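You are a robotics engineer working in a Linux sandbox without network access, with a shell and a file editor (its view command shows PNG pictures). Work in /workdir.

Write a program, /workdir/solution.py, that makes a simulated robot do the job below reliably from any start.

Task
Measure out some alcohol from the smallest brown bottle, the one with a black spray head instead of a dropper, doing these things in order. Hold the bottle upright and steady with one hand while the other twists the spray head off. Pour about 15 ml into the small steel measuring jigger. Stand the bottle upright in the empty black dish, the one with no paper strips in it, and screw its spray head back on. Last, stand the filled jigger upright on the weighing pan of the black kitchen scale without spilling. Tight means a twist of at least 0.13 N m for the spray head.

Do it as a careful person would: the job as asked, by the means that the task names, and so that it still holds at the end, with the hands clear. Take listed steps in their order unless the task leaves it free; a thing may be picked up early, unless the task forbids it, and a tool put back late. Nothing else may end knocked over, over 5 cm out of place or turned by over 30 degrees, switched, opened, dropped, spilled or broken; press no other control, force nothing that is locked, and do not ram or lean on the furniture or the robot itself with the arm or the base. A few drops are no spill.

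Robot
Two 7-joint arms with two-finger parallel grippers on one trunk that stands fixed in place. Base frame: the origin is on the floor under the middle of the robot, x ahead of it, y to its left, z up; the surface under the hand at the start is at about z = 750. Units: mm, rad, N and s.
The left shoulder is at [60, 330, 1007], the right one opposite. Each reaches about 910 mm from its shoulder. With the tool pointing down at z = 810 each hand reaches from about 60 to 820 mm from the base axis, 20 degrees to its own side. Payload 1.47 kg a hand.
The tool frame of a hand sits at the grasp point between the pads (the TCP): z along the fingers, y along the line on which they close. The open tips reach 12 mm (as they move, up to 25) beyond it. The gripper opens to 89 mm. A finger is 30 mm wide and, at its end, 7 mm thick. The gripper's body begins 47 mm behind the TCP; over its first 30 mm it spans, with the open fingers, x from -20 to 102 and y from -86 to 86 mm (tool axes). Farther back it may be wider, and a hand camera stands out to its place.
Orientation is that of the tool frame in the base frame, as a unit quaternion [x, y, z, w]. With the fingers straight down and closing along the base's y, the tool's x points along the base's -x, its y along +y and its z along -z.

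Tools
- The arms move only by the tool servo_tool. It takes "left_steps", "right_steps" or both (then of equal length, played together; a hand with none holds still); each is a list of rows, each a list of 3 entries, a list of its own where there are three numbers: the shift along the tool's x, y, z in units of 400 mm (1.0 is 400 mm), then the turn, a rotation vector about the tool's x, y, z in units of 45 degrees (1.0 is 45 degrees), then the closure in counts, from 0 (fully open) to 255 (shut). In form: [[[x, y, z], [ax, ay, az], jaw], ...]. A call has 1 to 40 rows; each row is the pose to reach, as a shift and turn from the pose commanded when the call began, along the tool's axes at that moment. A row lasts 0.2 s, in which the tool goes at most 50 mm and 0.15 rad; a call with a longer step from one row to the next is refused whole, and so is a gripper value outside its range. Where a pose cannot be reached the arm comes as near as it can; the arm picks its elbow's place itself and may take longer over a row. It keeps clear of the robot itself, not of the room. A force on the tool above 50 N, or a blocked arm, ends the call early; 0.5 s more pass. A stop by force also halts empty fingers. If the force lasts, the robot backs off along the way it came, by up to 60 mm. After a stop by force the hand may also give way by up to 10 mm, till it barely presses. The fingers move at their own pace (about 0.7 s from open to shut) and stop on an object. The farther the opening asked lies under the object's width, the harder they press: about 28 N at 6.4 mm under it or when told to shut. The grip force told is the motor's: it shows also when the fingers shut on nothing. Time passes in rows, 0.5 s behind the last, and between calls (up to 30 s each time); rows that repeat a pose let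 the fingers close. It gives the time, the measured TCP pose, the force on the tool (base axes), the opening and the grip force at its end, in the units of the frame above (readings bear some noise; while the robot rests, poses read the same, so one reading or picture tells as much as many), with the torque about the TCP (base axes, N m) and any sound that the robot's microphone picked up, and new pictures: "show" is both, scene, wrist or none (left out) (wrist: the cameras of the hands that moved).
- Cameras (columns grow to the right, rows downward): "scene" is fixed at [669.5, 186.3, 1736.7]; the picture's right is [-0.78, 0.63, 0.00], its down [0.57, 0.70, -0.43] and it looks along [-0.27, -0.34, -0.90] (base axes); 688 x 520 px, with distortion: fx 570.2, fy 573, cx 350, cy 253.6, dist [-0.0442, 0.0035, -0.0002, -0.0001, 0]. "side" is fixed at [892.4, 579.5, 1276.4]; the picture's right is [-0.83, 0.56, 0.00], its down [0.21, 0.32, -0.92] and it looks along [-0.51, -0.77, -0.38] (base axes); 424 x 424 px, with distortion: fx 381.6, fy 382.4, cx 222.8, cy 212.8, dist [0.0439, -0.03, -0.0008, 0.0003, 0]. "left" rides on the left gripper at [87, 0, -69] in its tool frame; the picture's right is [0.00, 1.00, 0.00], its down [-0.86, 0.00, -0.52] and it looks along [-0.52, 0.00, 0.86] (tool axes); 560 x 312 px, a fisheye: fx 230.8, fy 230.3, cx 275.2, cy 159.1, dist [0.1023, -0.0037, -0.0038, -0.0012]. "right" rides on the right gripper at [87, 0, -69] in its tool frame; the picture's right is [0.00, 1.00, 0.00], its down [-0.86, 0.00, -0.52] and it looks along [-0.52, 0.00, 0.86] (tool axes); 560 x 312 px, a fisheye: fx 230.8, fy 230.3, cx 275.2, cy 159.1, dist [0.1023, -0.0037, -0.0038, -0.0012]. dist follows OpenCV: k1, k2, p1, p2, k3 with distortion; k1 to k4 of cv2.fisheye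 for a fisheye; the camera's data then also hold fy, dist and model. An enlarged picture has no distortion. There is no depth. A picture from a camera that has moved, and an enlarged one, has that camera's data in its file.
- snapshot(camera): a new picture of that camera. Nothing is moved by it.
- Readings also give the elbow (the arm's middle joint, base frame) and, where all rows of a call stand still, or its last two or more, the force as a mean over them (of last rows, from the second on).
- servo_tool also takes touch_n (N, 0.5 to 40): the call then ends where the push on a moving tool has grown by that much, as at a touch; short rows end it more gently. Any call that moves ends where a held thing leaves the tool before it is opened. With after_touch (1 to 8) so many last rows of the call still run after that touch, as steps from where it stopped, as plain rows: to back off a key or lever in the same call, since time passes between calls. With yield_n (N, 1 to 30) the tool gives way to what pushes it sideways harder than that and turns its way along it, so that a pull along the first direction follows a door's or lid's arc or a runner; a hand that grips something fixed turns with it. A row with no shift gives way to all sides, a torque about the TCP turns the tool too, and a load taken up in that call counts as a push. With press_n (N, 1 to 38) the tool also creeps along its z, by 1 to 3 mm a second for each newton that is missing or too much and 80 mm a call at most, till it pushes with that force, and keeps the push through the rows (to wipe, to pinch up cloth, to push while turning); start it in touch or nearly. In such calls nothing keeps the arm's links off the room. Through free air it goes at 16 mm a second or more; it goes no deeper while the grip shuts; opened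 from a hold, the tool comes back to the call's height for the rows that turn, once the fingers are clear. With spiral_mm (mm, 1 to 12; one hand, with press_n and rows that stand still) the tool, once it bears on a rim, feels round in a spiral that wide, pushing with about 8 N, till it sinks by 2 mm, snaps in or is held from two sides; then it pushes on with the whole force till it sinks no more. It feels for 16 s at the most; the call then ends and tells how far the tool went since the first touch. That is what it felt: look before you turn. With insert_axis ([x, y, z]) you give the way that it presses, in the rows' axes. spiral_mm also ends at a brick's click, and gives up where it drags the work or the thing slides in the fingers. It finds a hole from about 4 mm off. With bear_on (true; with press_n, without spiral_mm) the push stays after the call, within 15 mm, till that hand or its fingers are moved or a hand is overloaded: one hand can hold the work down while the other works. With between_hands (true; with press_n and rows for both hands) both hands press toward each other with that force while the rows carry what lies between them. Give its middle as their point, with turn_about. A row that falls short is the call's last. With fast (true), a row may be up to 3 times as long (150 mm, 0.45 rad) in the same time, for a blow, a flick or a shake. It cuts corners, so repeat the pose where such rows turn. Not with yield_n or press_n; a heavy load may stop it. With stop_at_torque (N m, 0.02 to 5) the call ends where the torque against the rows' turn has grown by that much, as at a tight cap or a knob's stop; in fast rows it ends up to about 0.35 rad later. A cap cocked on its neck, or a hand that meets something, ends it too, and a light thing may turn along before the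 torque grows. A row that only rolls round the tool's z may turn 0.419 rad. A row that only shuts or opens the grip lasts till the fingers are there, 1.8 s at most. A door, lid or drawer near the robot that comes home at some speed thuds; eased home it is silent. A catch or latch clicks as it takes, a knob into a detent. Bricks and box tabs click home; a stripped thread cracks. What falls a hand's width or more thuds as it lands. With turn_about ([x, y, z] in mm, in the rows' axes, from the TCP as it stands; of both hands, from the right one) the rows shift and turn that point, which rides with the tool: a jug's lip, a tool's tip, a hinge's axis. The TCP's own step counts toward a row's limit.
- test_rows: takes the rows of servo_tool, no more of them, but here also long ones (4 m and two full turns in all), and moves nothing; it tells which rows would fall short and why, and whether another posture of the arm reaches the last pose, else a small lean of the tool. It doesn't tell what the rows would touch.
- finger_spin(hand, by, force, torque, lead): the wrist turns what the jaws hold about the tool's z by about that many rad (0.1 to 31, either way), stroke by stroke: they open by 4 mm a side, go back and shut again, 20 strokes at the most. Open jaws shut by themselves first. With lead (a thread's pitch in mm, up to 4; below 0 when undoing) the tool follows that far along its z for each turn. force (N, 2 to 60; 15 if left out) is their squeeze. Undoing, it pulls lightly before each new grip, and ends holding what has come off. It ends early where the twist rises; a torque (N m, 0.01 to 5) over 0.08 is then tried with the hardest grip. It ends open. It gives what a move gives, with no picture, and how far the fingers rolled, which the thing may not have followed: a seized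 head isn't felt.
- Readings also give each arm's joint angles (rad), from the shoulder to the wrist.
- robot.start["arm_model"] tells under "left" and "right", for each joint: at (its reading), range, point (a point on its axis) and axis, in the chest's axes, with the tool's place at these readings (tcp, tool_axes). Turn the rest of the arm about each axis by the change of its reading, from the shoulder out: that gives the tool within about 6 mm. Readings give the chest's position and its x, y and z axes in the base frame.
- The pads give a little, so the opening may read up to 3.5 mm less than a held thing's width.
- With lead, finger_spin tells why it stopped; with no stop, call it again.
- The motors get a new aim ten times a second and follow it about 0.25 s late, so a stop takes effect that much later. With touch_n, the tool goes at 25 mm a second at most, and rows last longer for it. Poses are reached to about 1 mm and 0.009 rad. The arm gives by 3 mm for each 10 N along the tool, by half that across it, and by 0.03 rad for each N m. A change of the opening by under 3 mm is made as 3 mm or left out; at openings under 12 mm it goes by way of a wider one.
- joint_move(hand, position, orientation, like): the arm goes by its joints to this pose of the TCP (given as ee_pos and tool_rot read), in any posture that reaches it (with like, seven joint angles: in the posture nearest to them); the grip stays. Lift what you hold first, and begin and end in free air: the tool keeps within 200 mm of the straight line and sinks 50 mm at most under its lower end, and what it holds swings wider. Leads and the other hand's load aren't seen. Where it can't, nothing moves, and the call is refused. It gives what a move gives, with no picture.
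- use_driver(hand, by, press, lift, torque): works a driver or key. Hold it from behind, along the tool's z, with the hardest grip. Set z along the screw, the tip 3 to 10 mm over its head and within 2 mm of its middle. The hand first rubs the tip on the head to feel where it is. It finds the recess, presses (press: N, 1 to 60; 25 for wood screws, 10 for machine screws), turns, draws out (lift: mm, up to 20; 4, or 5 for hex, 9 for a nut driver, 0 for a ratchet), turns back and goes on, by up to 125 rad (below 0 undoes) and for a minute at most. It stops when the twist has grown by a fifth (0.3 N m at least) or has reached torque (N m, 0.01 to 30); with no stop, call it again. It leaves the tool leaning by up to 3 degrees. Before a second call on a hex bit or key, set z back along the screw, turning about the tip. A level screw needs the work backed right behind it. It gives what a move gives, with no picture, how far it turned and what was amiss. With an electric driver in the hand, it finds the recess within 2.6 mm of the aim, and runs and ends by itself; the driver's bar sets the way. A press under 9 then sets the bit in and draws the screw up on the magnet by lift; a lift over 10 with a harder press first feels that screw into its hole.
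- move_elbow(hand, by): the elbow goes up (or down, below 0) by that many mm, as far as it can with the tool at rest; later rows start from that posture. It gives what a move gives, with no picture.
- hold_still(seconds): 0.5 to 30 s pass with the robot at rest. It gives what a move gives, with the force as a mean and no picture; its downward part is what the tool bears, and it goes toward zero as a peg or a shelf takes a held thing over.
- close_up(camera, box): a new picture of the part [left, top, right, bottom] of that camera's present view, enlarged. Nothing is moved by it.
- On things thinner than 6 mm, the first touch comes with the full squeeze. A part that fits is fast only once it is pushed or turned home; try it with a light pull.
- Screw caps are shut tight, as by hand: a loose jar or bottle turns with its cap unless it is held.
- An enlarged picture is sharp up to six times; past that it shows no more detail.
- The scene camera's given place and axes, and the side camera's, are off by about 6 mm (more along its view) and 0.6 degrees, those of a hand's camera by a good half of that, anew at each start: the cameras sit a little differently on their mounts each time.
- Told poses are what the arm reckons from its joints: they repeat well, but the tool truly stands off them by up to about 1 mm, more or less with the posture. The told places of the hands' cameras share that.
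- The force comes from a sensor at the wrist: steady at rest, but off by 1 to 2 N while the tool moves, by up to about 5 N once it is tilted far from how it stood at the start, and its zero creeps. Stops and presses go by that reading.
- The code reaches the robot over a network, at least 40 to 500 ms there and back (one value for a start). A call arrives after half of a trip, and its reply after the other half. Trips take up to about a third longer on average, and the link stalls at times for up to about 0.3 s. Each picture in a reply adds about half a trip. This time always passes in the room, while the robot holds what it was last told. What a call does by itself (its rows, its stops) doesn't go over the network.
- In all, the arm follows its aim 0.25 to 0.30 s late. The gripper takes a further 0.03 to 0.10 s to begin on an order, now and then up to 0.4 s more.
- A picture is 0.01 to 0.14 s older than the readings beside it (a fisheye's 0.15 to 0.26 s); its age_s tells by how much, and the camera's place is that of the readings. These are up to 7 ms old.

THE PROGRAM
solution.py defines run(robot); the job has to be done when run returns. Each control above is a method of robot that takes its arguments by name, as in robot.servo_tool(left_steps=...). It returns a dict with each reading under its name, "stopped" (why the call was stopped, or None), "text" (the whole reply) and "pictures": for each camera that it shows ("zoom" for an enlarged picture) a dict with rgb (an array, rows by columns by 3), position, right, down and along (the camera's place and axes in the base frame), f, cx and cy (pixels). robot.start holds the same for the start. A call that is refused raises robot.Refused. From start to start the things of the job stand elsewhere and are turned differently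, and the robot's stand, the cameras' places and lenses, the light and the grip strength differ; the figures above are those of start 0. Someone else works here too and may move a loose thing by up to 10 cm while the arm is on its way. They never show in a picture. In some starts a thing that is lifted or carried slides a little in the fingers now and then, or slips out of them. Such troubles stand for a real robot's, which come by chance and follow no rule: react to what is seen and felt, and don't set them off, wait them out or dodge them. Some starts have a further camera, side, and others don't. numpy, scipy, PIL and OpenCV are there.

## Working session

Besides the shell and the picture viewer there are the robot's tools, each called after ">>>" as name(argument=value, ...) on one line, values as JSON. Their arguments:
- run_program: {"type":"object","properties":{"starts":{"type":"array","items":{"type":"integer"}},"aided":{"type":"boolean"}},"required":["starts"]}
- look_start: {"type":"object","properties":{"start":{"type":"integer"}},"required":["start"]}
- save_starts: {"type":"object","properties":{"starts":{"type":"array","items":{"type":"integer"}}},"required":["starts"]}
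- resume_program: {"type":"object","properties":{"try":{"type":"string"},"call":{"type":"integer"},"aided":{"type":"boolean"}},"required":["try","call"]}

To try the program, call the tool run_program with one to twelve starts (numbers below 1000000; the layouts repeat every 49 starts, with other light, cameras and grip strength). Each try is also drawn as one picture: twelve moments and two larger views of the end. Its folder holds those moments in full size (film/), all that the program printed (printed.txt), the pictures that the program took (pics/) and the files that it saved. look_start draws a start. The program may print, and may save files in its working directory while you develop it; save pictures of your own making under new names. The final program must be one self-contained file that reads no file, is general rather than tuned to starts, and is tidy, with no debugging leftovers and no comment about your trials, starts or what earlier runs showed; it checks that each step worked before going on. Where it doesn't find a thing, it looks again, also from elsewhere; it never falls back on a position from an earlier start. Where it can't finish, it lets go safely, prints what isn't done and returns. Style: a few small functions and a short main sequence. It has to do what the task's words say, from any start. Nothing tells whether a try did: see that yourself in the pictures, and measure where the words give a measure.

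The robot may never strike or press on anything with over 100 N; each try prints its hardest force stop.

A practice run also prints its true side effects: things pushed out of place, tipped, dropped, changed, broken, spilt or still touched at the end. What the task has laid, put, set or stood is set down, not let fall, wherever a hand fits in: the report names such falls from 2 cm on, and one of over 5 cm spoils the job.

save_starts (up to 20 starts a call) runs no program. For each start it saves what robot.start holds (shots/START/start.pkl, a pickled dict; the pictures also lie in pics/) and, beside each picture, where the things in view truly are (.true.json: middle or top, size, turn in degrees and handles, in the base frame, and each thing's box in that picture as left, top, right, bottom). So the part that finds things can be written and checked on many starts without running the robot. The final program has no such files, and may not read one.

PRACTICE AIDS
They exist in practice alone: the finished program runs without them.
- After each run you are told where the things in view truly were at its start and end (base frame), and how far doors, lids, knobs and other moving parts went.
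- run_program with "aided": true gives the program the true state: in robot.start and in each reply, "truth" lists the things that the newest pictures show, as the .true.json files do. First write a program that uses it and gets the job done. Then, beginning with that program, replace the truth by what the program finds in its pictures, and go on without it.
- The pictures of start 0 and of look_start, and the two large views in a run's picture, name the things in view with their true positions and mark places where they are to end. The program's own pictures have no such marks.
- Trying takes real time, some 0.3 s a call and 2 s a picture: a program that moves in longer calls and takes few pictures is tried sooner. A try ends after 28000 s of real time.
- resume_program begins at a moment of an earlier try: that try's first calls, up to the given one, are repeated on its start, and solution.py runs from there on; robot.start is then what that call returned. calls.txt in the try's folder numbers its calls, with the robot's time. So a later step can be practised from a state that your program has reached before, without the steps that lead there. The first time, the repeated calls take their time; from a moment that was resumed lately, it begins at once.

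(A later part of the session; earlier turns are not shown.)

>>> run_program(starts=[0], aided=true)

```text
start 0: the program ran to its end; ended at 15 s after 11 calls; force stops 0; side effects: none; picture: runs/003_start0/film.png
truly, at the start (base frame, mm): spray bottle middle [725.0, -194.0, 790.0], turned -50.0 degrees; jigger middle [768.0, -117.0, 793.0], turned 130.0 degrees; empty dish middle [425.0, -166.0, 765.0], turned -12.0 degrees; kitchen scale pan top [388.0, 80.0, 768.0], turned -90.0 degrees; kitchen scale middle [370.0, 80.0, 759.0], turned -90.0 degrees; kitchen scale tare button middle [284.0, 25.0, 769.0], slid to -0.0 (shut 0.0, open 2.0); spray button middle [725.0, -194.0, 854.0], slid to -0.0 (shut 0.0, open 4.0)
truly, at the end (base frame, mm): spray bottle middle [725.0, -194.0, 790.0], turned -50.0 degrees; jigger middle [768.0, -117.0, 793.0], turned 130.0 degrees; empty dish middle [425.0, -166.0, 765.0], turned -12.0 degrees; kitchen scale pan top [388.0, 80.0, 768.0], turned -90.0 degrees; kitchen scale middle [370.0, 80.0, 759.0], turned -90.0 degrees; kitchen scale tare button middle [284.0, 25.0, 769.0], slid to -0.0 (shut 0.0, open 2.0); spray button middle [725.0, -194.0, 854.0], slid to -0.0 (shut 0.0, open 4.0)
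truly, parts that move: kitchen scale tare button slides from 0 (shut) to 2 (open) mm: -0 at the start, -0 to -0 on the way, -0 at the end; spray button slides from 0 (shut) to 4 (open) mm: -0 at the start, -0 to -0 on the way, -0 at the end
ong': array([-0.2708, -0.3354, -0.9023]), 'f': 4137.3, 'cx': 1550.7, 'cy': -844.1, 'age_s': 0.097, 'rgb': (516, 688, 3)} 7.26 times; it has an f, cx and cy of its own
scene kitchen scale {'position': array([ 669.5,  186.3, 1736.7]), 'right': array([-0.7781,  0.6281,  0.    ]), 'down': array([ 0.5668,  0.7021, -0.4311]), 'along': array([-0.2708, -0.3354, -0.9023]), 'f': 2092.3, 'cx': -6.9, 'cy': -107.6, 'age_s': 0.114, 'rgb': (516, 688, 3)} 3.67 times; it has an f, cx and cy of its own
t: 4.2
left_ee_pos: [384.0, 73.2, 1158.9]
left_tool_rot: [0.001, 1.0, -0.002, -0.001]
left_ft_force: [0.1, -0.1, 0.0]
left_mean force: [0.0, 0.05, 0.04]
left_wrist_torque: [0.01, 0.01, 0.01]
left_opening: 88.8
left_gripper_force: 0.1
left_joint angles: [0.77, -0.175, -0.087, 1.674, -0.012, 1.641, -2.461]
left_elbow: [64.1, 333.1, 1305.0]
right_ee_pos: [371.0, -276.9, 1092.0]
right_tool_rot: [0.001, 1.0, -0.001, 0.001]
right_ft_force: [0.1, -0.2, 0.1]
right_mean force: [0.0, -0.03, -0.01]
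right_wrist_torque: [0.02, 0.01, 0.0]
right_opening: 88.8
right_gripper_force: 0.0
right_joint angles: [1.267, -0.815, -0.682, 2.154, -0.482, 1.665, -2.431]
right_elbow: [35.8, -517.0, 1238.1]
chest position: [-0.0, 0.1, 1007.1]
chest axes: [[1.0, 0.0, 0.0], [0.0, 1.0, 0.0], [0.0, 0.0, 1.0]]
t: 14.8
left_ee_pos: [384.0, 73.1, 1158.9]
left_tool_rot: [0.001, 1.0, -0.002, -0.001]
left_ft_force: [0.0, -0.2, 0.1]
left_mean force: [0.06, -0.09, 0.08]
left_wrist_torque: [0.02, 0.01, 0.0]
left_opening: 88.8
left_gripper_force: 0.1
left_joint angles: [0.77, -0.175, -0.087, 1.674, -0.012, 1.641, -2.461]
left_elbow: [64.1, 333.1, 1305.0]
right_ee_pos: [371.0, -276.9, 1092.0]
right_tool_rot: [0.001, 1.0, -0.001, 0.001]
right_ft_force: [0.1, 0.0, 0.1]
right_mean force: [0.0, -0.04, 0.01]
right_wrist_torque: [0.0, 0.01, 0.0]
right_opening: 88.8
right_gripper_force: 0.3
right_joint angles: [1.267, -0.815, -0.682, 2.154, -0.482, 1.665, -2.431]
right_elbow: [35.8, -517.0, 1238.1]
chest position: [-0.0, 0.1, 1007.1]
chest axes: [[1.0, 0.0, 0.0], [0.0, 1.0, 0.0], [0.0, 0.0, 1.0]]
dict_keys(['stopped', 'text', 't', 'left_ee_pos', 'left_tool_rot', 'left_ft_force', 'left_mean force', 'left_wrist_torque', 'left_opening', 'left_gripper_force', 'left_joint angles', 'left_elbow', 'right_ee_pos', 'right_tool_rot', 'right_ft_force', 'right_mean force', 'right_wrist_torque', 'right_opening', 'right_gripper_force', 'right_joint angles', 'right_elbow', 'chest position', 'chest axes', 'truth', 'pictures'])
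[0.0, -0.2, 0.1]
```

View /workdir/v/m18.jpg

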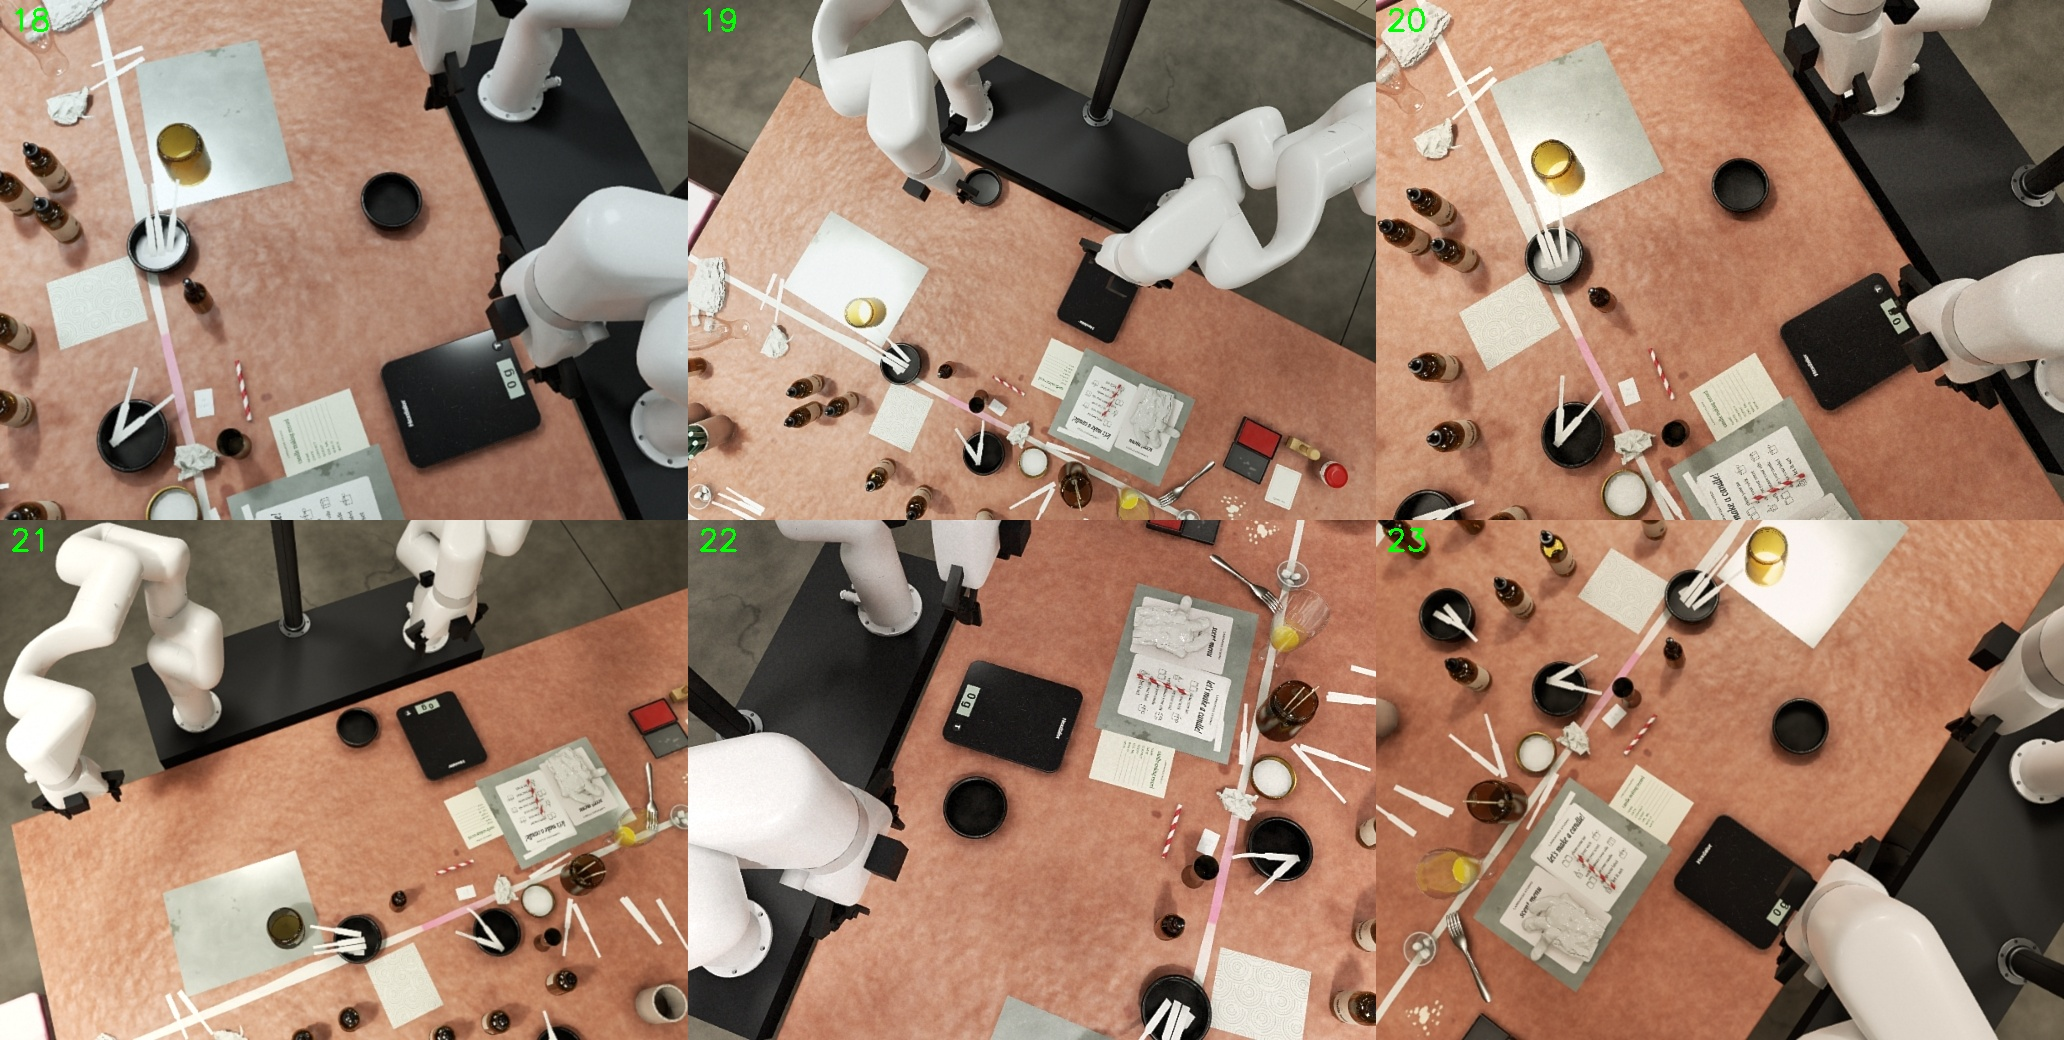

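```bash
cd /workdir; ls runs/003_start0 runs/003_start0/pics; head -c 5000 runs/003_start0/printed.txt; cat > mont.py <<'E'
import sys, cv2, numpy as np
out=sys.argv[1]; cols=int(sys.argv[2]); w=int(sys.argv[3]); fs=sys.argv[4:]
ims=[]
for f in fs:
    im=cv2.imread(f)
    im=cv2.resize(im,(w,int(im.shape[0]*w/im.shape[1])),interpolation=cv2.INTER_AREA if w<im.shape[1] else cv2.INTER_CUBIC)
    cv2.putText(im,'/'.join(f.replace('pics/','').split('/')[-2:])[:-4],(4,14),0,0.45,(0,255,0),1)
    ims.append(im)
h=max(i.shape[0] for i in ims)
ims=[np.pad(i,((0,h-i.shape[0]),(0,0),(0,0))) for i in ims]
while len(ims)%cols: ims.append(ims[0]*0)
cv2.imwrite(out,np.vstack([np.hstack(ims[i:i+cols]) for i in range(0,len(ims),cols)]))
E
python3 mont.py v/a.jpg 3 560 runs/003_start0/pics/*zoom*.png
```

```text
runs/003_start0:
calls.txt
film
film.png
pics
printed.txt
solution.py

runs/003_start0/pics:
000_left.json
000_left.png
000_right.json
000_right.png
000_scene.json
000_scene.png
000_side.json
000_side.png
001_zoom.json
001_zoom.png
002_zoom.json
002_zoom.png
003_zoom.json
003_zoom.png
004_zoom.json
004_zoom.png
005_zoom.json
005_zoom.png
006_zoom.json
006_zoom.png
007_zoom.json
007_zoom.png
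008_zoom.json
008_zoom.png
009_zoom.json
009_zoom.png
dict_keys(['stopped', 'text', 't', 'left_ee_pos', 'left_tool_rot', 'left_ft_force', 'left_wrist_torque', 'left_opening', 'left_gripper_force', 'left_joint angles', 'left_elbow', 'right_ee_pos', 'right_tool_rot', 'right_ft_force', 'right_wrist_torque', 'right_opening', 'right_gripper_force', 'right_joint angles', 'right_elbow', 'chest position', 'chest axes', 'truth', 'pictures', 'arm_model'])
[{"name": "spray bottle", "centre": [725.0, -194.0, 790.0], "size": [38.0, 38.0, 80.0], "yaw": -50.0, "tilt": 0, "foot_top_z": [750.0, 830.0]}, {"name": "jigger", "centre": [768.0, -117.0, 793.0], "size": [40.0, 40.0, 85.0], "yaw": 130.0, "tilt": 0, "foot_top_z": [750.0, 835.0]}, {"name": "empty dish", "centre": [425.0, -166.0, 765.0], "size": [103.0, 103.0, 30.0], "yaw": -12.0, "tilt": 0, "foot_top_z": [750.0, 780.0]}, {"name": "kitchen scale pan", "top": [388.0, 80.0, 768.0], "size": [146.0, 140.0], "yaw": -90.0}, {"name": "kitchen scale", "centre": [370.0, 80.0, 759.0], "size": [170.0, 220.0, 18.0], "yaw": -90.0, "tilt": 0, "foot_top_z": [750.0, 768.0]}, {"name": "kitchen scale tare button", "centre": [284.0, 25.0, 769.0], "handles": [[284.0, 25.0, 771.0]], "moves": "slides", "axis": [0.0, 0.0, -1.0], "now": -0.0, "shut_open": [0.0, 2.0]}, {"name": "spray button", "centre": [725.0, -194.0, 854.0], "moves": "slides", "axis": [0.0, 0.0, -1.0], "now": -0.0, "shut_open": [0.0, 4.0]}]
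side spray bottle {'position': array([ 892.4,  579.5, 1276.4]), 'right': array([-0.8306,  0.5569,  0.    ]), 'down': array([ 0.2131,  0.3178, -0.9239]), 'along': array([-0.5145, -0.7674, -0.3826]), 'f': 2035.4, 'cx': 905.0, 'cy': -159.9, 'age_s': 0.111, 'rgb': (424, 424, 3)} 5.33 times; it has an f, cx and cy of its own
side jigger {'position': array([ 892.4,  579.5, 1276.4]), 'right': array([-0.8306,  0.5569,  0.    ]), 'down': array([ 0.2131,  0.3178, -0.9239]), 'along': array([-0.5145, -0.7674, -0.3826]), 'f': 2326.9, 'cx': 1064.0, 'cy': -351.7, 'age_s': 0.061, 'rgb': (424, 424, 3)} 6.10 times; it has an f, cx and cy of its own
side kitchen scale {'position': array([ 892.4,  579.5, 1276.4]), 'right': array([-0.8306,  0.5569,  0.    ]), 'down': array([ 0.2131,  0.3178, -0.9239]), 'along': array([-0.5145, -0.7674, -0.3826]), 'f': 1162.1, 'cx': -0.6, 'cy': -57.7, 'age_s': 0.088, 'rgb': (424, 424, 3)} 3.05 times; it has an f, cx and cy of its own
right spray bottle {'position': array([ 283.9, -277. , 1161.1]), 'right': array([ 0.0019,  1.    , -0.0013]), 'down': array([ 0.856 , -0.0011,  0.517 ]), 'along': array([ 0.517 , -0.0022, -0.856 ]), 'f': 1415.2, 'cx': 45.4, 'cy': -240.8, 'age_s': 0.24, 'rgb': (560, 560, 3)} 6.13 times; it has an f, cx and cy of its own
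right jigger {'position': array([ 283.9, -277. , 1161.1]), 'right': array([ 0.0019,  1.    , -0.0013]), 'down': array([ 0.856 , -0.0011,  0.5171]), 'along': array([ 0.5171, -0.0021, -0.856 ]), 'f': 1525.4, 'cx': -177.4, 'cy': -363.1, 'age_s': 0.221, 'rgb': (560, 560, 3)} 6.61 times; it has an f, cx and cy of its own
right kitchen scale {'position': array([ 283.9, -277. , 1161.1]), 'right': array([ 0.002 ,  1.    , -0.0012]), 'down': array([ 0.8559, -0.0012,  0.5171]), 'along': array([ 0.5171, -0.0021, -0.8559]), 'f': 438.7, 'cx': -222.8, 'cy': 487.4, 'age_s': 0.244, 'rgb': (560, 560, 3)} 1.90 times; it has an f, cx and cy of its own
scene spray bottle {'position': array([ 669.5,  186.3, 1736.7]), 'right': array([-0.7781,  0.6281,  0.    ]), 'down': array([ 0.5668,  0.7021, -0.4311]), 'along': array([-0.2708, -0.3354, -0.9023]), 'f': 3646.8, 'cx': 1425.2, 'cy': -379.1, 'age_s': 0.06, 'rgb': (516, 688, 3)} 6.40 times; it has an f, cx and cy of its own
scene jigger {'position': array([ 669.5,  186.3, 1736.7]), 'right': array([-0.7781,  0.6281,  0.    ]), 'down': array([ 0.5668,  0.7021, -0.4311]), 'along': array([-0.2708, -0.3354, -0.9023]), 'f': 4137.3, 'cx': 1550.7, 'cy': -844.1, 'age_s': 0.097, 'rgb': (516, 688, 3)} 7.26 times; it has an f, cx and cy of its own
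scene kitchen scale {'position': array([ 669.5,  186.3, 1736.7]), 'right': array([-0.7781,  0.6281,  0.    ]), 'down': array([ 0.5668,  0.7021, -0.4311]), 'along': array([-0.2708, -0.3354, -0.9023]), 'f': 2092.3, 'cx': -6.9, 'cy': -107.6, 'age_s': 0.114, 'rgb': (516, 688, 3)} 3.67 times; it has an f, cx and cy of its own
t: 4.2
left_ee_pos: [384.0, 73.2, 1158.9]
left_tool_rot: [0.001, 1.0, -0.002, -0.001]
left_ft_force: [0.1, -0.1, 0.0]
left_mean force: [0.0, 0.05, 0.04]
left_wrist_torque: [0.01, 0.01, 0.01]
left_opening: 88.8
left_gripper_force: 0.1
left_joint angles: [0.77, -0.175, -0.087, 1.674, -0.012, 1.641, -2.461]
left_elbow: [64.1, 333.1, 1305.0]
right_ee_pos: [371.0, -276.9, 1092.0]
right_tool_rot: [0.001, 1.0, -0.001, 0.001]
right_ft_force: [0.1, -0.2, 0.1]
right_mean force: [0.0, -0.03, -0.01]
right_wrist_torque: [0.02, 0.01, 0.0]
right_opening: 88.8
right_gripper_force: 0.0
right_joint angles: [1.267, -0.815, -0.682, 2.154, -0.482, 1.665, -2.431]
right_elbow: [35.8, -517.0, 1238.1]
chest position: [-0.0, 0.1, 1007.1
```

View /workdir/v/a.jpg

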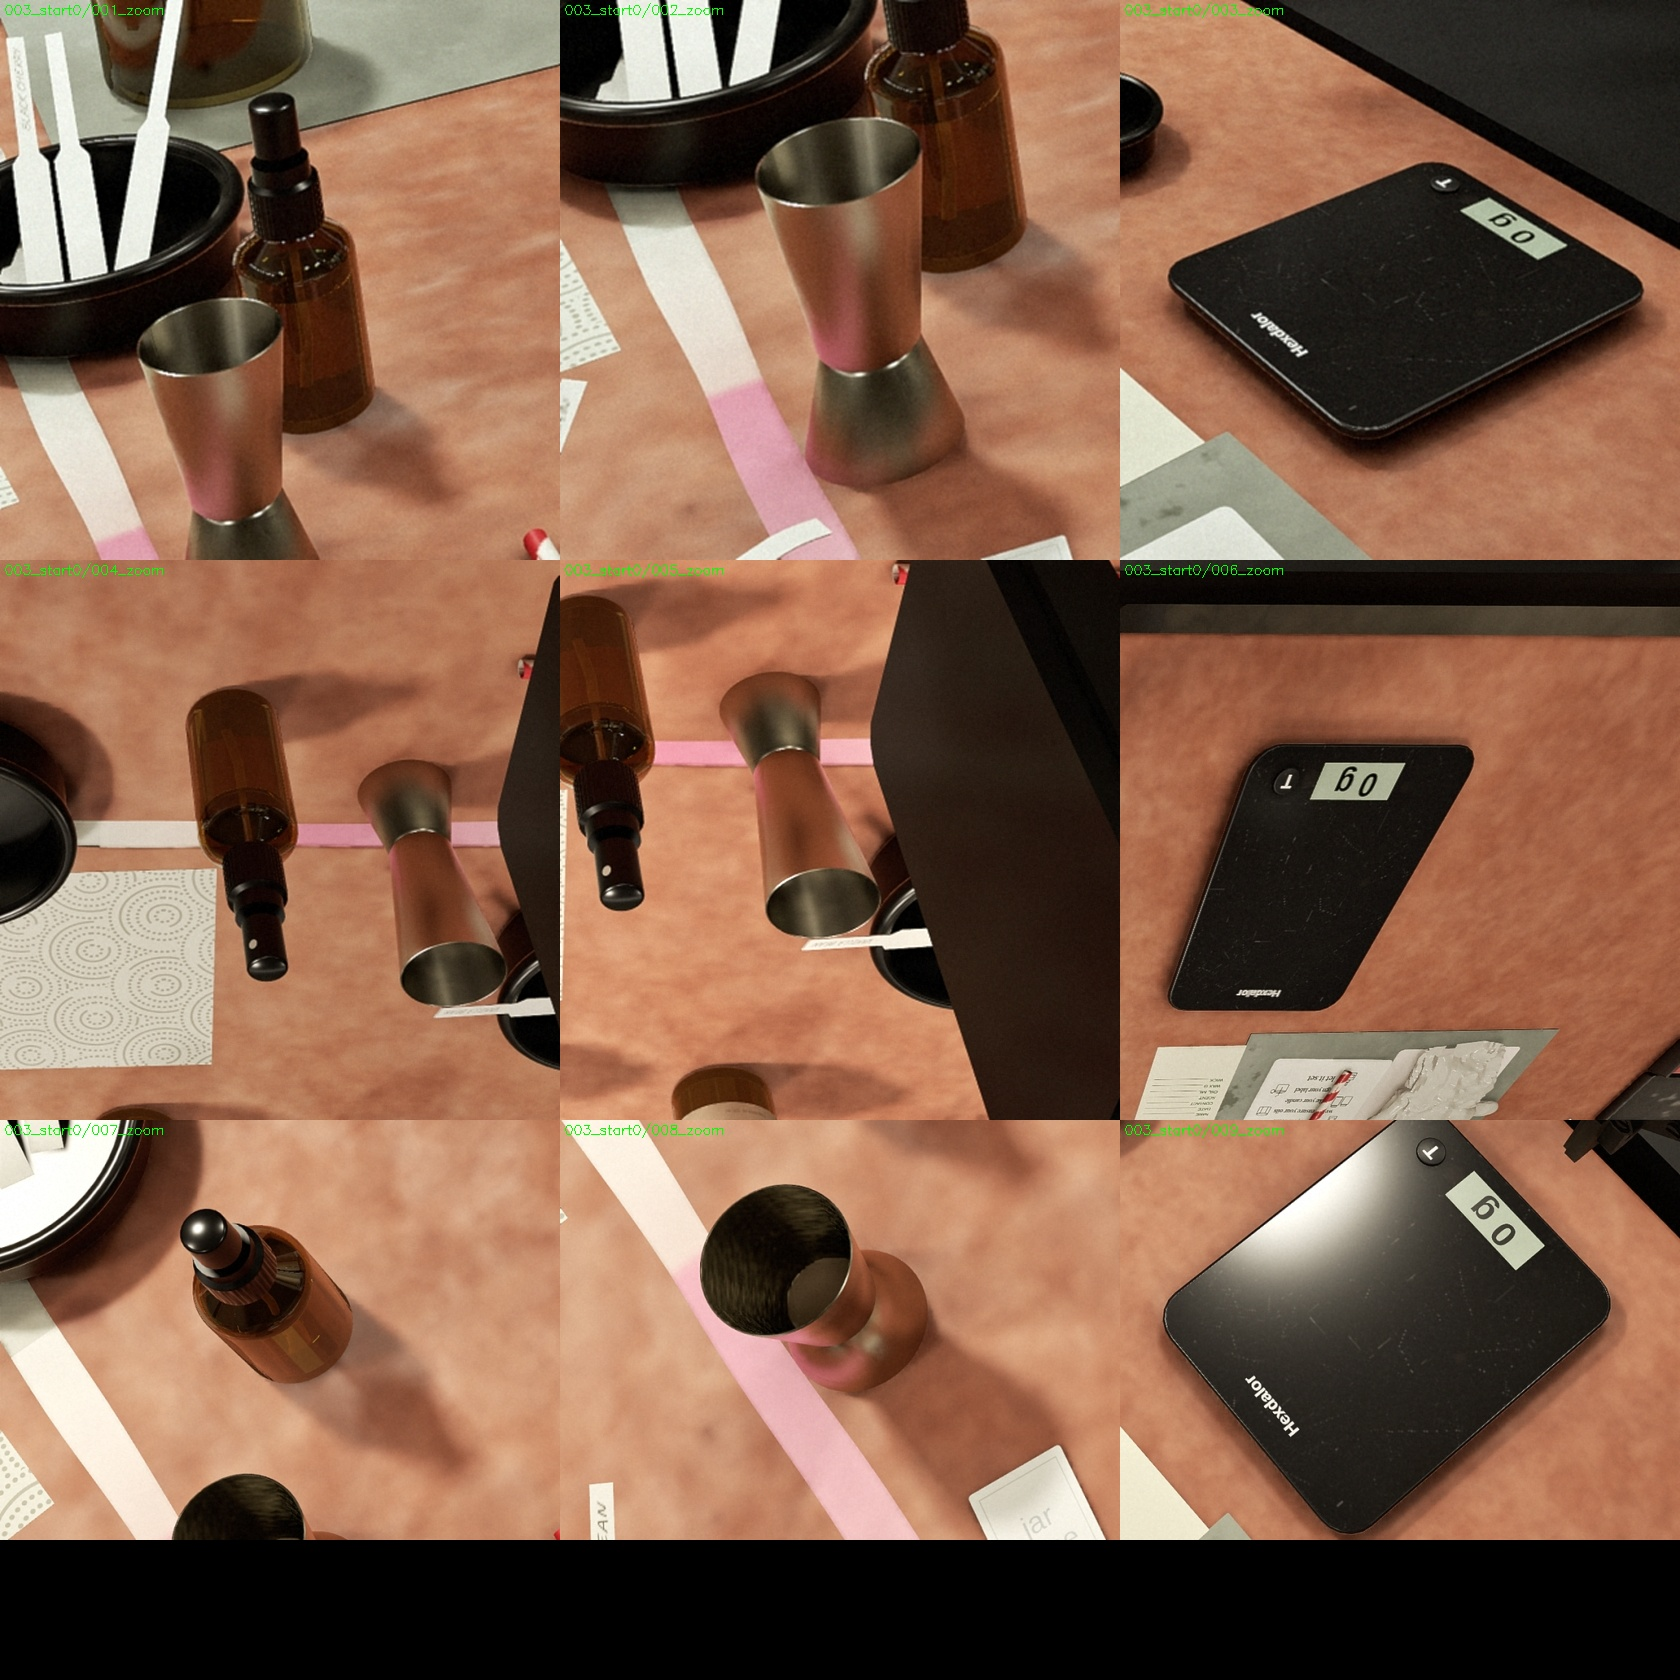

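```bash
cd /workdir; cat > lib0.py <<'E'
import numpy as np, cv2, json, pickle
from scipy.spatial.transform import Rotation as Rot, Slerp
def proj(p, X):
    X=np.asarray(X,float)
    R=np.array([p['right'],p['down'],p['along']]); c=(X.reshape(-1,3)-p['position'])@R.T
    K=np.array([[p['f'],0,p['cx']],[0,p.get('fy',p['f']),p['cy']],[0,0,1]])
    if p.get('model')=='fisheye':
        o=cv2.fisheye.projectPoints(c.reshape(-1,1,3),np.zeros(3),np.zeros(3),K,np.array(p['dist'],float))[0]
    else: o=cv2.projectPoints(c.reshape(-1,1,3),np.zeros(3),np.zeros(3),K,np.array(p.get('dist',[0,0,0,0,0]),float))[0]
    return o.reshape(X.shape[:-1]+(2,))
def side_R(az,phi,roll=0):
    az,phi=np.radians([az,phi])
    z=np.array([np.cos(az)*np.cos(phi),np.sin(az)*np.cos(phi),-np.sin(phi)])
    y=np.array([np.sin(az),-np.cos(az),0]); x=np.cross(y,z)
    return np.column_stack([x,y,z])@Rot.from_rotvec([0,0,np.radians(roll)]).as_matrix()
class B:
    def __init__(s,robot):
        s.robot=robot; s.r=robot.start; s.jaw={'left':0,'right':0}
    def pose(s,h): return np.array(s.r[h+'_ee_pos']),Rot.from_quat(s.r[h+'_tool_rot']).as_matrix()
    def call(s,name,**k):
        r=getattr(s.robot,name)(**k)
        if 'left_ee_pos' in r: s.r=r
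        return r
    def go(s,h,p=None,R=None,w=None,step=35,turn=0.13,**k):
        p0,R0=s.pose(h)
        p=p0 if p is None else np.array(p,float); R=R0 if R is None else R
        if w is not None: s.jaw[h]=float(np.clip((88.8-w)/88.8*255,0,255))
        d=R0.T@(p-p0); rv=Rot.from_matrix(R0.T@R).as_rotvec()
        n=max(1,int(np.ceil(max(np.linalg.norm(d)/step,np.linalg.norm(rv)/turn))))
        rows=[[(d*(i+1)/n/400).tolist(),(rv*(i+1)/n/(np.pi/4)).tolist(),s.jaw[h]] for i in range(n)]
        rows+=[rows[-1]]*2
        assert len(rows)<=40
        r=s.call('servo_tool',**{h+'_steps':rows},**k)
        s.rep(h,p,R)
        return r
    def rep(s,h,p=None,R=None):
        r=s.r; p1,R1=s.pose(h)
        e='' if p is None else 'err %s %.3f'%(np.round(p1-p,1),Rot.from_matrix(R1.T@R).magnitude())
        print('t',r['t'],h,r[h+'_ee_pos'],e,'F',r[h+'_ft_force'],'T',r[h+'_wrist_torque'],'w',r[h+'_opening'],r[h+'_gripper_force'],'q',r[h+'_joint angles'],r['stopped'],[l for l in r['text'].split('\n') if l.split(':')[0] not in r])
    def zoom(s,cam,X,half,p=None):
        p=p or s.robot.start['pictures'][cam]
        u,v=proj(p,X)
        return s.robot.close_up(camera=cam,box=[int(u-half),int(v-half),int(u+half),int(v+half)])['pictures']['zoom']
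E
cat > body.py <<'E'
def run(robot):
    b=B(robot)
    a=robot.start['pictures']['side']
    b.go('left',[560,250,1000],side_R(90,90))
    b.go('left',[600,250,1000],side_R(-45,90))
    b.go('left',[600,250,1000],side_R(-45,20),show='both')
    p,R=b.pose('left'); print(R)
    b.zoom('side',p-110*R[:,2],130)
    b.zoom('scene',p-110*R[:,2],110)
    b.go('left',w=38,show='both')
    b.zoom('side',p-110*R[:,2],130)
    b.zoom('scene',p-110*R[:,2],110)
    for w in (20,10,0):
        b.go('left',w=w)
E
cat lib0.py body.py > solution.py
```

```text
(no output)
```

>>> run_program(starts=[0], aided=true)

```text
start 0: the program crashed; ended at 7 s after 4 calls; force stops 0; side effects: none; picture: runs/004_start0/film.png
truly, at the start (base frame, mm): spray bottle middle [725.0, -194.0, 790.0], turned -50.0 degrees; jigger middle [768.0, -117.0, 793.0], turned 130.0 degrees; empty dish middle [425.0, -166.0, 765.0], turned -12.0 degrees; kitchen scale pan top [388.0, 80.0, 768.0], turned -90.0 degrees; kitchen scale middle [370.0, 80.0, 759.0], turned -90.0 degrees; kitchen scale tare button middle [284.0, 25.0, 769.0], slid to -0.0 (shut 0.0, open 2.0); spray button middle [725.0, -194.0, 854.0], slid to -0.0 (shut 0.0, open 4.0)
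truly, at the end (base frame, mm): spray bottle middle [725.0, -194.0, 790.0], turned -50.0 degrees; jigger middle [768.0, -117.0, 793.0], turned 130.0 degrees; empty dish middle [425.0, -166.0, 765.0], turned -12.0 degrees; kitchen scale pan top [388.0, 80.0, 768.0], turned -90.0 degrees; paper straw middle [611.0, 229.0, 756.0], turned 177.0 degrees; instruction card middle [635.0, 213.0, 752.0], turned -90.0 degrees; scent menu middle [640.0, 220.0, 751.0], turned -91.0 degrees; metal sheet middle [633.0, 274.0, 750.0], turned -89.0 degrees; used glove middle [591.0, 348.0, 764.0]; record card middle [598.0, 64.0, 751.0], turned -88.0 degrees; kitchen scale middle [370.0, 80.0, 759.0], turned -90.0 degrees; scent menu middle [620.0, 347.0, 751.0], turned -88.0 degrees; scent strip middle [732.0, 191.0, 752.0], turned 95.0 degrees; wick middle [820.0, 220.0, 818.0], turned -90.0 degrees; mixing glass middle [791.0, 346.0, 832.0], turned -90.0 degrees; scent strip middle [777.0, 182.0, 750.0], turned 98.0 degrees
truly, parts that move: kitchen scale tare button slides from 0 (shut) to 2 (open) mm: -0 at the start, -0 to -0 on the way, -0 at the end; spray button slides from 0 (shut) to 4 (open) mm: -0 at the start, -0 to -0 on the way, -0 at the end
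t 3.7 left [509.6, 201.0, 1045.9] err [-50.4 -49.   45.9] 0.446 F [-0.1, 0.1, -0.1] T [-0.01, -0.01, 0.0] w 88.8 0.1 q [2.621, -1.639, -0.702, 1.723, -1.496, 2.438, -3.06] None []
t 5.4 left [510.3, 200.2, 1045.8] err [-89.7 -49.8  45.8] 2.803 F [-0.1, 0.1, 0.0] T [-0.02, -0.01, 0.0] w 88.8 0.0 q [2.623, -1.637, -0.703, 1.719, -1.497, 2.436, -3.061] None []
t 6.3 left [510.3, 200.5, 1044.7] err [-89.7 -49.5  44.7] 2.865 F [-0.1, 0.0, -0.1] T [0.0, -0.02, 0.0] w 88.8 0.1 q [2.621, -1.639, -0.703, 1.723, -1.497, 2.435, -3.061] None []
[[-4.31710320e-01  9.02012088e-01  6.26120841e-04]
 [ 9.02008088e-01  4.31710320e-01 -2.75853240e-03]
 [-2.75853240e-03 -6.26120841e-04 -9.99995999e-01]]
Traceback (most recent call last):
  File "solution.py", line 51, in run
    b.zoom('side',p-110*R[:,2],130)
    ~~~~~~^^^^^^^^^^^^^^^^^^^^^^^^^
  File "solution.py", line 43, in zoom
    return s.robot.close_up(camera=cam,box=[int(u-half),int(v-half),int(u+half),int(v+half)])['pictures']['zoom']
           ~~~~~~~~~~~~~~~~^^^^^^^^^^^^^^^^^^^^^^^^^^^^^^^^^^^^^^^^^^^^^^^^^^^^^^^^^^^^^^^^^^
Refused: 429 is not a number from 0 to 424
```

```bash
cd /workdir; cat >> lib0.py <<'E'
def rotm(axis,a):
    x,y,z=axis; K=np.array([[0,-z,y],[z,0,-x],[-y,x,0]])
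    return np.eye(3)+np.sin(a)*K+(1-np.cos(a))*K@K
class Kin:
    def __init__(s,start,h):
        m=start['arm_model'][h]; c=np.array(start['chest position'])
        s.at=np.array(m['at']); s.lo,s.hi=np.array(m['range']).T
        s.pt=np.array(m['point'])+c; s.ax=np.array(m['axis']); s.ax/=np.linalg.norm(s.ax,axis=1)[:,None]
        s.tcp=np.array(m['tcp'])+c; s.R=Rot.from_matrix(np.array(m['tool_axes']).T).as_matrix()
    def fk(s,q):
        R=np.eye(3); t=np.zeros(3); P=[];A=[]
        for i in range(7):
            P.append(R@s.pt[i]+t); A.append(R@s.ax[i])
            Q=rotm(s.ax[i],q[i]-s.at[i]); t=t+R@(s.pt[i]-Q@s.pt[i]); R=R@Q
        return R@s.tcp+t,R@s.R,np.array(P),np.array(A)
    def ik(s,p,R,q,n=60,pref=None,m=0.05):
        q=np.array(q,float)
        for it in range(n):
            p0,R0,P,A=s.fk(q)
            e=np.r_[(p-p0)/300,Rot.from_matrix(R@R0.T).as_rotvec()]
            J=np.vstack([np.cross(A,p0-P).T/300,A.T])
            if np.linalg.norm(e)<1e-3 and (pref is None or it>n//2): return q,True
            Ji=J.T@np.linalg.inv(J@J.T+1e-3*np.eye(6))
            d=Ji@e
            if pref is not None and it<=n//2: d+=0.3*(np.eye(7)-Ji@J)@(pref-q)
            q=np.clip(q+d*min(1,0.4/max(1e-9,np.abs(d).max())),s.lo+m,s.hi-m)
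        return q,False
E
python3 - <<'E'
exec(open('/workdir/lib0.py').read())
np.set_printoptions(precision=2,suppress=True,linewidth=160)
st=pickle.load(open('shots/0/start.pkl','rb'))
for h in ('left','right'):
    k=Kin(st,h)
    p,R,P,A=k.fk(np.zeros(7)); print(h,p,R,P,A,sep='\n')
k=Kin(st,'left')
print(k.fk([2.621, -1.639, -0.702, 1.723, -1.496, 2.438, -3.06])[:2])
rng=np.random.default_rng(0)
for h,p,R in (('left',[600,250,1000],side_R(-45,20)),('right',[725,-194,785],side_R(10,20)),('right',[400,-200,790],side_R(45,20)),('right',[400,-200,790],side_R(90,20))):
    k=Kin(st,h); print(h,p)
    for i in range(14):
        q,ok=k.ik(np.array(p),R,rng.uniform(k.lo,k.hi)*0.6)
        if ok: P=k.fk(q)[2]; print(q,'elbow',P[3].round(),'wrist',P[5].round())
E
```

```text
left
[ -41.04  330.1  1889.4 ]
[[-1.  0.  0.]
 [-0. -1.  0.]
 [ 0.  0.  1.]]
[[  60.    330.1  1007.1 ]
 [  60.    330.1  1007.1 ]
 [  60.01  330.06 1300.13]
 [ 112.48  330.08 1300.07]
 [  34.94  330.11 1642.58]
 [  34.94  330.11 1642.58]
 [ -41.07  330.11 1739.6 ]]
[[ 0.  0. -1.]
 [ 0.  1.  0.]
 [-0.  0. -1.]
 [-0.  1. -0.]
 [ 0.  0. -1.]
 [-0.  1. -0.]
 [-0. -0. -1.]]
right
[ -40.93 -329.85 1889.43]
[[-1.  0. -0.]
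 [-0. -1.  0.]
 [-0.  0.  1.]]
[[  60.   -329.9  1007.1 ]
 [  60.   -329.9  1007.1 ]
 [  60.03 -329.84 1300.11]
 [ 112.52 -329.92 1300.09]
 [  34.99 -329.95 1642.64]
 [  34.99 -329.95 1642.64]
 [ -40.98 -329.88 1739.63]]
[[ 0.  0.  1.]
 [-0.  1.  0.]
 [ 0.  0.  1.]
 [-0.  1.  0.]
 [ 0. -0.  1.]
 [-0.  1. -0.]
 [-0.  0.  1.]]
(array([ 509.76,  201.25, 1045.5 ]), array([[-0.43,  0.9 ,  0.  ],
       [ 0.9 ,  0.43, -0.  ],
       [-0.  , -0.  , -1.  ]]))
left [600, 250, 1000]
[ 1.59 -1.05 -1.58  2.49 -0.35 -0.1  -0.86] elbow [ 117.  584. 1152.] wrist [ 383.  385. 1038.]
[ 1.61 -1.14 -1.67  2.39 -1.08 -0.02 -0.26] elbow [ 122.  597. 1123.] wrist [ 405.  418. 1015.]
[ 0.38 -0.04 -0.46  2.34  1.77  0.81 -2.26] elbow [ 101.  339. 1302.] wrist [ 406.  361. 1130.]
[ 1.59 -1.01 -1.43  2.48  0.51 -0.09 -1.58] elbow [ 116.  574. 1169.] wrist [ 382.  360. 1085.]
[ 1.89 -1.61 -1.15  2.17  1.55 -0.73 -2.92] elbow [ 197.  594. 1016.] wrist [ 442.  384. 1154.]
[-0.47  0.37  0.16  2.16 -1.42 -0.97  0.64] elbow [ 201.  392. 1262.] wrist [ 453.  461. 1027.]
[ 2.27 -0.43 -2.53  2.17 -1.5  -0.82  0.61] elbow [ 187.  435. 1255.] wrist [ 452.  460. 1026.]
[-1.37  1.02  1.5   1.96 -3.   -0.28  1.84] elbow [ 162.  566. 1157.] wrist [ 493.  461. 1104.]
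[ 2.11 -1.97 -0.91  2.15  1.35 -1.12 -2.99] elbow [241. 551. 922.] wrist [ 446.  388. 1155.]
right [725, -194, 785]
[ 2.63 -1.41 -2.13  1.91  0.08 -1.07 -1.09] elbow [ 338. -434. 1025.] wrist [ 473. -170.  836.]
[ 2.81 -1.21 -2.41  1.91  0.08 -1.05 -0.73] elbow [ 344. -390. 1074.] wrist [ 469. -188.  816.]
[-0.14  1.09  0.46  1.92  0.07 -1.04 -0.45] elbow [ 342. -345. 1102.] wrist [ 468. -206.  805.]
[ 0.78  1.21 -0.74  1.93 -0.01 -1.01  0.74] elbow [ 289. -152. 1074.] wrist [ 487. -288.  817.]
right [400, -200, 790]
[-2.32  1.91  0.53  2.78 -2.3   0.4  -0.36] elbow [ -97. -540.  867.] wrist [ 200. -362.  808.]
[-0.15  0.94 -0.02  2.8  -0.88 -1.61 -0.47] elbow [ 324. -372. 1137.] wrist [ 195. -356.  811.]
[-1.18  1.18  0.59  2.93 -0.87 -0.94 -1.11] elbow [ 198. -584. 1078.] wrist [ 180. -324.  843.]
[ 2.06  1.59 -0.77  3.01 -2.72  1.74 -1.71] elbow [-44. -54. 964.] wrist [ 185. -308.  884.]
[-0.15  0.94 -0.02  2.8  -0.88 -1.61 -0.47] elbow [ 324. -372. 1137.] wrist [ 195. -356.  811.]
[-0.15  0.94 -0.02  2.8  -0.88 -1.61 -0.47] elbow [ 324. -372. 1137.] wrist [ 195. -356.  811.]
[-2.05  1.76  0.7   2.71 -2.56  0.21  0.11] elbow [ -40. -593.  911.] wrist [ 224. -388.  804.]
[-1.91  1.92  1.06  3.    0.55 -0.7  -2.66] elbow [  14. -597.  883.] wrist [ 227. -323.  938.]
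[ 1.71  1.12 -1.08  3.03  3.    1.83 -2.24] elbow [  68.  -51. 1112.] wrist [ 205. -311.  919.]
right [400, -200, 790]
[ 1.23 -1.93 -2.02  2.5  -1.02  0.98 -1.28] elbow [  15. -597.  883.] wrist [ 327. -439.  854.]
[ 1.43 -1.48 -2.02  2.56 -0.49  0.65 -1.65] elbow [  66. -627. 1012.] wrist [ 324. -430.  880.]
[-0.2   0.94 -0.15  2.15 -1.86 -1.36  0.02] elbow [ 320. -390. 1138.] wrist [ 402. -458.  803.]
[ 1.25 -1.87 -2.02  2.5  -0.97  0.93 -1.31] elbow [  20. -604.  898.] wrist [ 327. -439.  856.]
[ 2.65 -0.94 -3.    2.12 -2.03 -1.15  0.13] elbow [ 299. -450. 1137.] wrist [ 410. -458.  804.]
[ 1.54 -1.24 -2.    2.58 -0.05  0.58 -1.97] elbow [  98. -615. 1082.] wrist [ 330. -422.  902.]
[ 2.13 -1.18 -2.41  2.03 -2.62 -0.81  0.63] elbow [ 240. -554. 1084.] wrist [ 445. -453.  817.]
[ 1.6  -1.12 -2.    2.58  0.19  0.59 -2.15] elbow [ 116. -601. 1116.] wrist [ 336. -418.  914.]
```

```bash
cd /workdir; python3 - <<'E'
s=open('lib0.py').read()
s=s.replace("""        return s.robot.close_up(camera=cam,box=[int(u-half),int(v-half),int(u+half),int(v+half)])['pictures']['zoom']
""","""        H,W=p['rgb'].shape[:2]
        u=np.clip(u,half,W-half); v=np.clip(v,half,H-half)
        return s.robot.close_up(camera=cam,box=[int(u-half),int(v-half),int(u+half),int(v+half)])['pictures']['zoom']
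    def jm(s,h,p,R,like):
        s.call('joint_move',hand=h,position=list(map(float,p)),orientation=Rot.from_matrix(R).as_quat().tolist(),like=list(map(float,like)))
        s.rep(h,np.array(p),R)
    def handzoom(s,h,X,half):
        p,R=s.pose(h); a=dict(s.robot.start['pictures'][h])
        a.update(position=p+R@[87,0,-69],right=R@[0,1,0],down=R@[-.856,0,-.517],along=R@[-.517,0,.856])
        return s.zoom(h,X,half,a)
""")
open('lib0.py','w').write(s)
E
cat > body.py <<'E'
def run(robot):
    b=B(robot)
    b.jm('left',[600,200,1100],side_R(-33,20),[1.59,-1.05,-1.58,2.49,-0.35,-0.1,-0.86])
    b.go('left',show='both')
    p,R=b.pose('left'); print(R.tolist())
    b.zoom('side',p-130*R[:,2],150)
    b.zoom('scene',p-130*R[:,2],150)
    b.go('left',w=38,show='both')
    b.zoom('side',p-130*R[:,2],150)
    b.zoom('scene',p-130*R[:,2],150)
    for w in (20,10,0):
        b.go('left',w=w)
E
cat lib0.py body.py > solution.py
```

```text
(no output)
```

>>> run_program(starts=[0])

```text
start 0: the program ran to its end; ended at 11 s after 10 calls; force stops 0; side effects: none; picture: runs/005_start0/film.png
truly, at the start (base frame, mm): spray bottle middle [725.0, -194.0, 790.0], turned -50.0 degrees; jigger middle [768.0, -117.0, 793.0], turned 130.0 degrees; empty dish middle [425.0, -166.0, 765.0], turned -12.0 degrees; kitchen scale pan top [388.0, 80.0, 768.0], turned -90.0 degrees; kitchen scale middle [370.0, 80.0, 759.0], turned -90.0 degrees; kitchen scale tare button middle [284.0, 25.0, 769.0], slid to -0.0 (shut 0.0, open 2.0); spray button middle [725.0, -194.0, 854.0], slid to -0.0 (shut 0.0, open 4.0)
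truly, at the end (base frame, mm): spray bottle middle [725.0, -194.0, 790.0], turned -50.0 degrees; jigger middle [768.0, -117.0, 793.0], turned 130.0 degrees; empty dish middle [425.0, -166.0, 765.0], turned -12.0 degrees; kitchen scale pan top [388.0, 80.0, 768.0], turned -90.0 degrees; paper straw middle [611.0, 229.0, 756.0], turned 177.0 degrees; instruction card middle [635.0, 213.0, 752.0], turned -90.0 degrees; scent menu middle [640.0, 220.0, 751.0], turned -91.0 degrees; metal sheet middle [633.0, 274.0, 750.0], turned -89.0 degrees; wick middle [820.0, 220.0, 818.0], turned -90.0 degrees; used glove middle [591.0, 348.0, 764.0]; scent strip middle [732.0, 191.0, 752.0], turned 95.0 degrees; record card middle [598.0, 64.0, 751.0], turned -88.0 degrees; mixing glass middle [791.0, 346.0, 832.0], turned -90.0 degrees; scent menu middle [620.0, 347.0, 751.0], turned -88.0 degrees; wick middle [840.0, 233.0, 813.0], turned -90.0 degrees; two-wick candle jar middle [828.0, 224.0, 797.0], turned -50.0 degrees
truly, parts that move: kitchen scale tare button slides from 0 (shut) to 2 (open) mm: -0 at the start, -0 to -0 on the way, -0 at the end; spray button slides from 0 (shut) to 4 (open) mm: -0 at the start, -0 to -0 on the way, -0 at the end
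t 3.0 left [599.9, 200.0, 1100.1] err [-0.1  0.   0.1] 0.005 F [-0.8, 0.0, -0.3] T [-0.04, -0.07, 0.05] w 88.8 0.1 q [1.48, -0.599, -1.243, 2.494, -0.141, -0.271, -0.48] None []
t 4.3 left [600.0, 200.2, 1100.2] err [0.1 0.2 0.1] 0.003 F [-0.6, 0.1, -0.2] T [-0.03, -0.06, 0.03] w 88.8 0.1 q [1.478, -0.597, -1.241, 2.492, -0.141, -0.269, -0.48] None []
[[0.2863577721994978, -0.5462591633246993, 0.7871468432158895], [-0.1854266884019562, -0.8376153853846847, -0.5138262443619925], [0.9400086007740698, 0.0011801062095588288, -0.34114870338330444]]
t 6.4 left [600.0, 200.2, 1100.2] err [0. 0. 0.] 0.000 F [-0.8, 0.3, -0.2] T [-0.04, -0.07, 0.03] w 38.0 0.1 q [1.478, -0.597, -1.241, 2.492, -0.141, -0.269, -0.48] None []
t 8.5 left [600.0, 200.2, 1100.2] err [0. 0. 0.] 0.000 F [-0.6, 0.0, -0.1] T [-0.02, -0.04, 0.04] w 20.0 0.0 q [1.478, -0.597, -1.241, 2.492, -0.141, -0.269, -0.48] None []
t 9.9 left [600.0, 200.2, 1100.2] err [0. 0. 0.] 0.000 F [-0.8, 0.0, -0.3] T [-0.03, -0.07, 0.06] w 9.9 0.0 q [1.478, -0.597, -1.241, 2.492, -0.141, -0.269, -0.48] None []
t 11.4 left [600.0, 200.2, 1100.2] err [0. 0. 0.] 0.000 F [-0.7, 0.0, -0.4] T [-0.04, -0.08, 0.05] w 0.0 22.4 q [1.478, -0.597, -1.241, 2.492, -0.141, -0.269, -0.48] None []
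```

```bash
cd /workdir; ls runs/005_start0/pics | grep png; cat > ana.py <<'E'
exec(open('/workdir/lib0.py').read())
import glob,sys
np.set_printoptions(precision=2,suppress=True,linewidth=160)
def load(f):
    p={k:(np.array(v) if isinstance(v,list) else v) for k,v in json.load(open(f[:-4]+'.json')).items()}
    p['rgb']=cv2.imread(f)[:,:,::-1].copy(); return p
E
python3 - <<'E'
exec(open('/workdir/ana.py').read())
R=np.array([[0.2863577721994978, -0.5462591633246993, 0.7871468432158895], [-0.1854266884019562, -0.8376153853846847, -0.5138262443619925], [0.9400086007740698, 0.0011801062095588288, -0.34114870338330444]]);p=np.array([600,200.2,1100.2])
fs=sorted(glob.glob('runs/005_start0/pics/*zoom.png'))
out=[]
for f,ax in zip(fs,(0,1,0,1)):
    a=load(f)
    zz,xx=np.meshgrid(np.arange(-330,60,0.5),np.arange(130,-130,-0.5))
    X=p+zz[...,None]*R[:,2]+xx[...,None]*R[:,ax]
    uv=proj(a,X).astype(np.float32)
    im=cv2.remap(a['rgb'],uv[...,0],uv[...,1],cv2.INTER_LINEAR)[:,:,::-1].copy()
    for z in range(-320,60,20):
        cv2.line(im,((z+330)*2,0),((z+330)*2,520),(0,200,0) if z else (0,0,255),1); cv2.putText(im,str(z),((z+330)*2-12,12),0,0.35,(0,255,255))
    for x in range(-120,130,20):
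        cv2.line(im,(0,(130-x)*2),(780,(130-x)*2),(0,200,0) if x else (0,0,255),1); cv2.putText(im,str(x),(0,(130-x)*2),0,0.35,(0,255,255))
    im0=cv2.remap(a['rgb'],uv[...,0],uv[...,1],cv2.INTER_LINEAR)[:,:,::-1]
    out.append(cv2.addWeighted(im,0.4,im0,0.6,0))
    print(R.T@(a['position']-p))
cv2.imwrite('v/a.jpg',np.vstack([np.hstack(out[:2]),np.hstack(out[2:])]))
E
```

```text
000_left.png
000_right.png
000_scene.png
000_side.png
002_left.png
002_scene.png
003_zoom.png
004_zoom.png
005_left.png
005_scene.png
006_zoom.png
007_zoom.png
[ 179.03 -477.23  -24.84]
[ 620.79  -25.57 -155.29]
[ 179.03 -477.23  -24.84]
[ 620.79  -25.57 -155.29]
```

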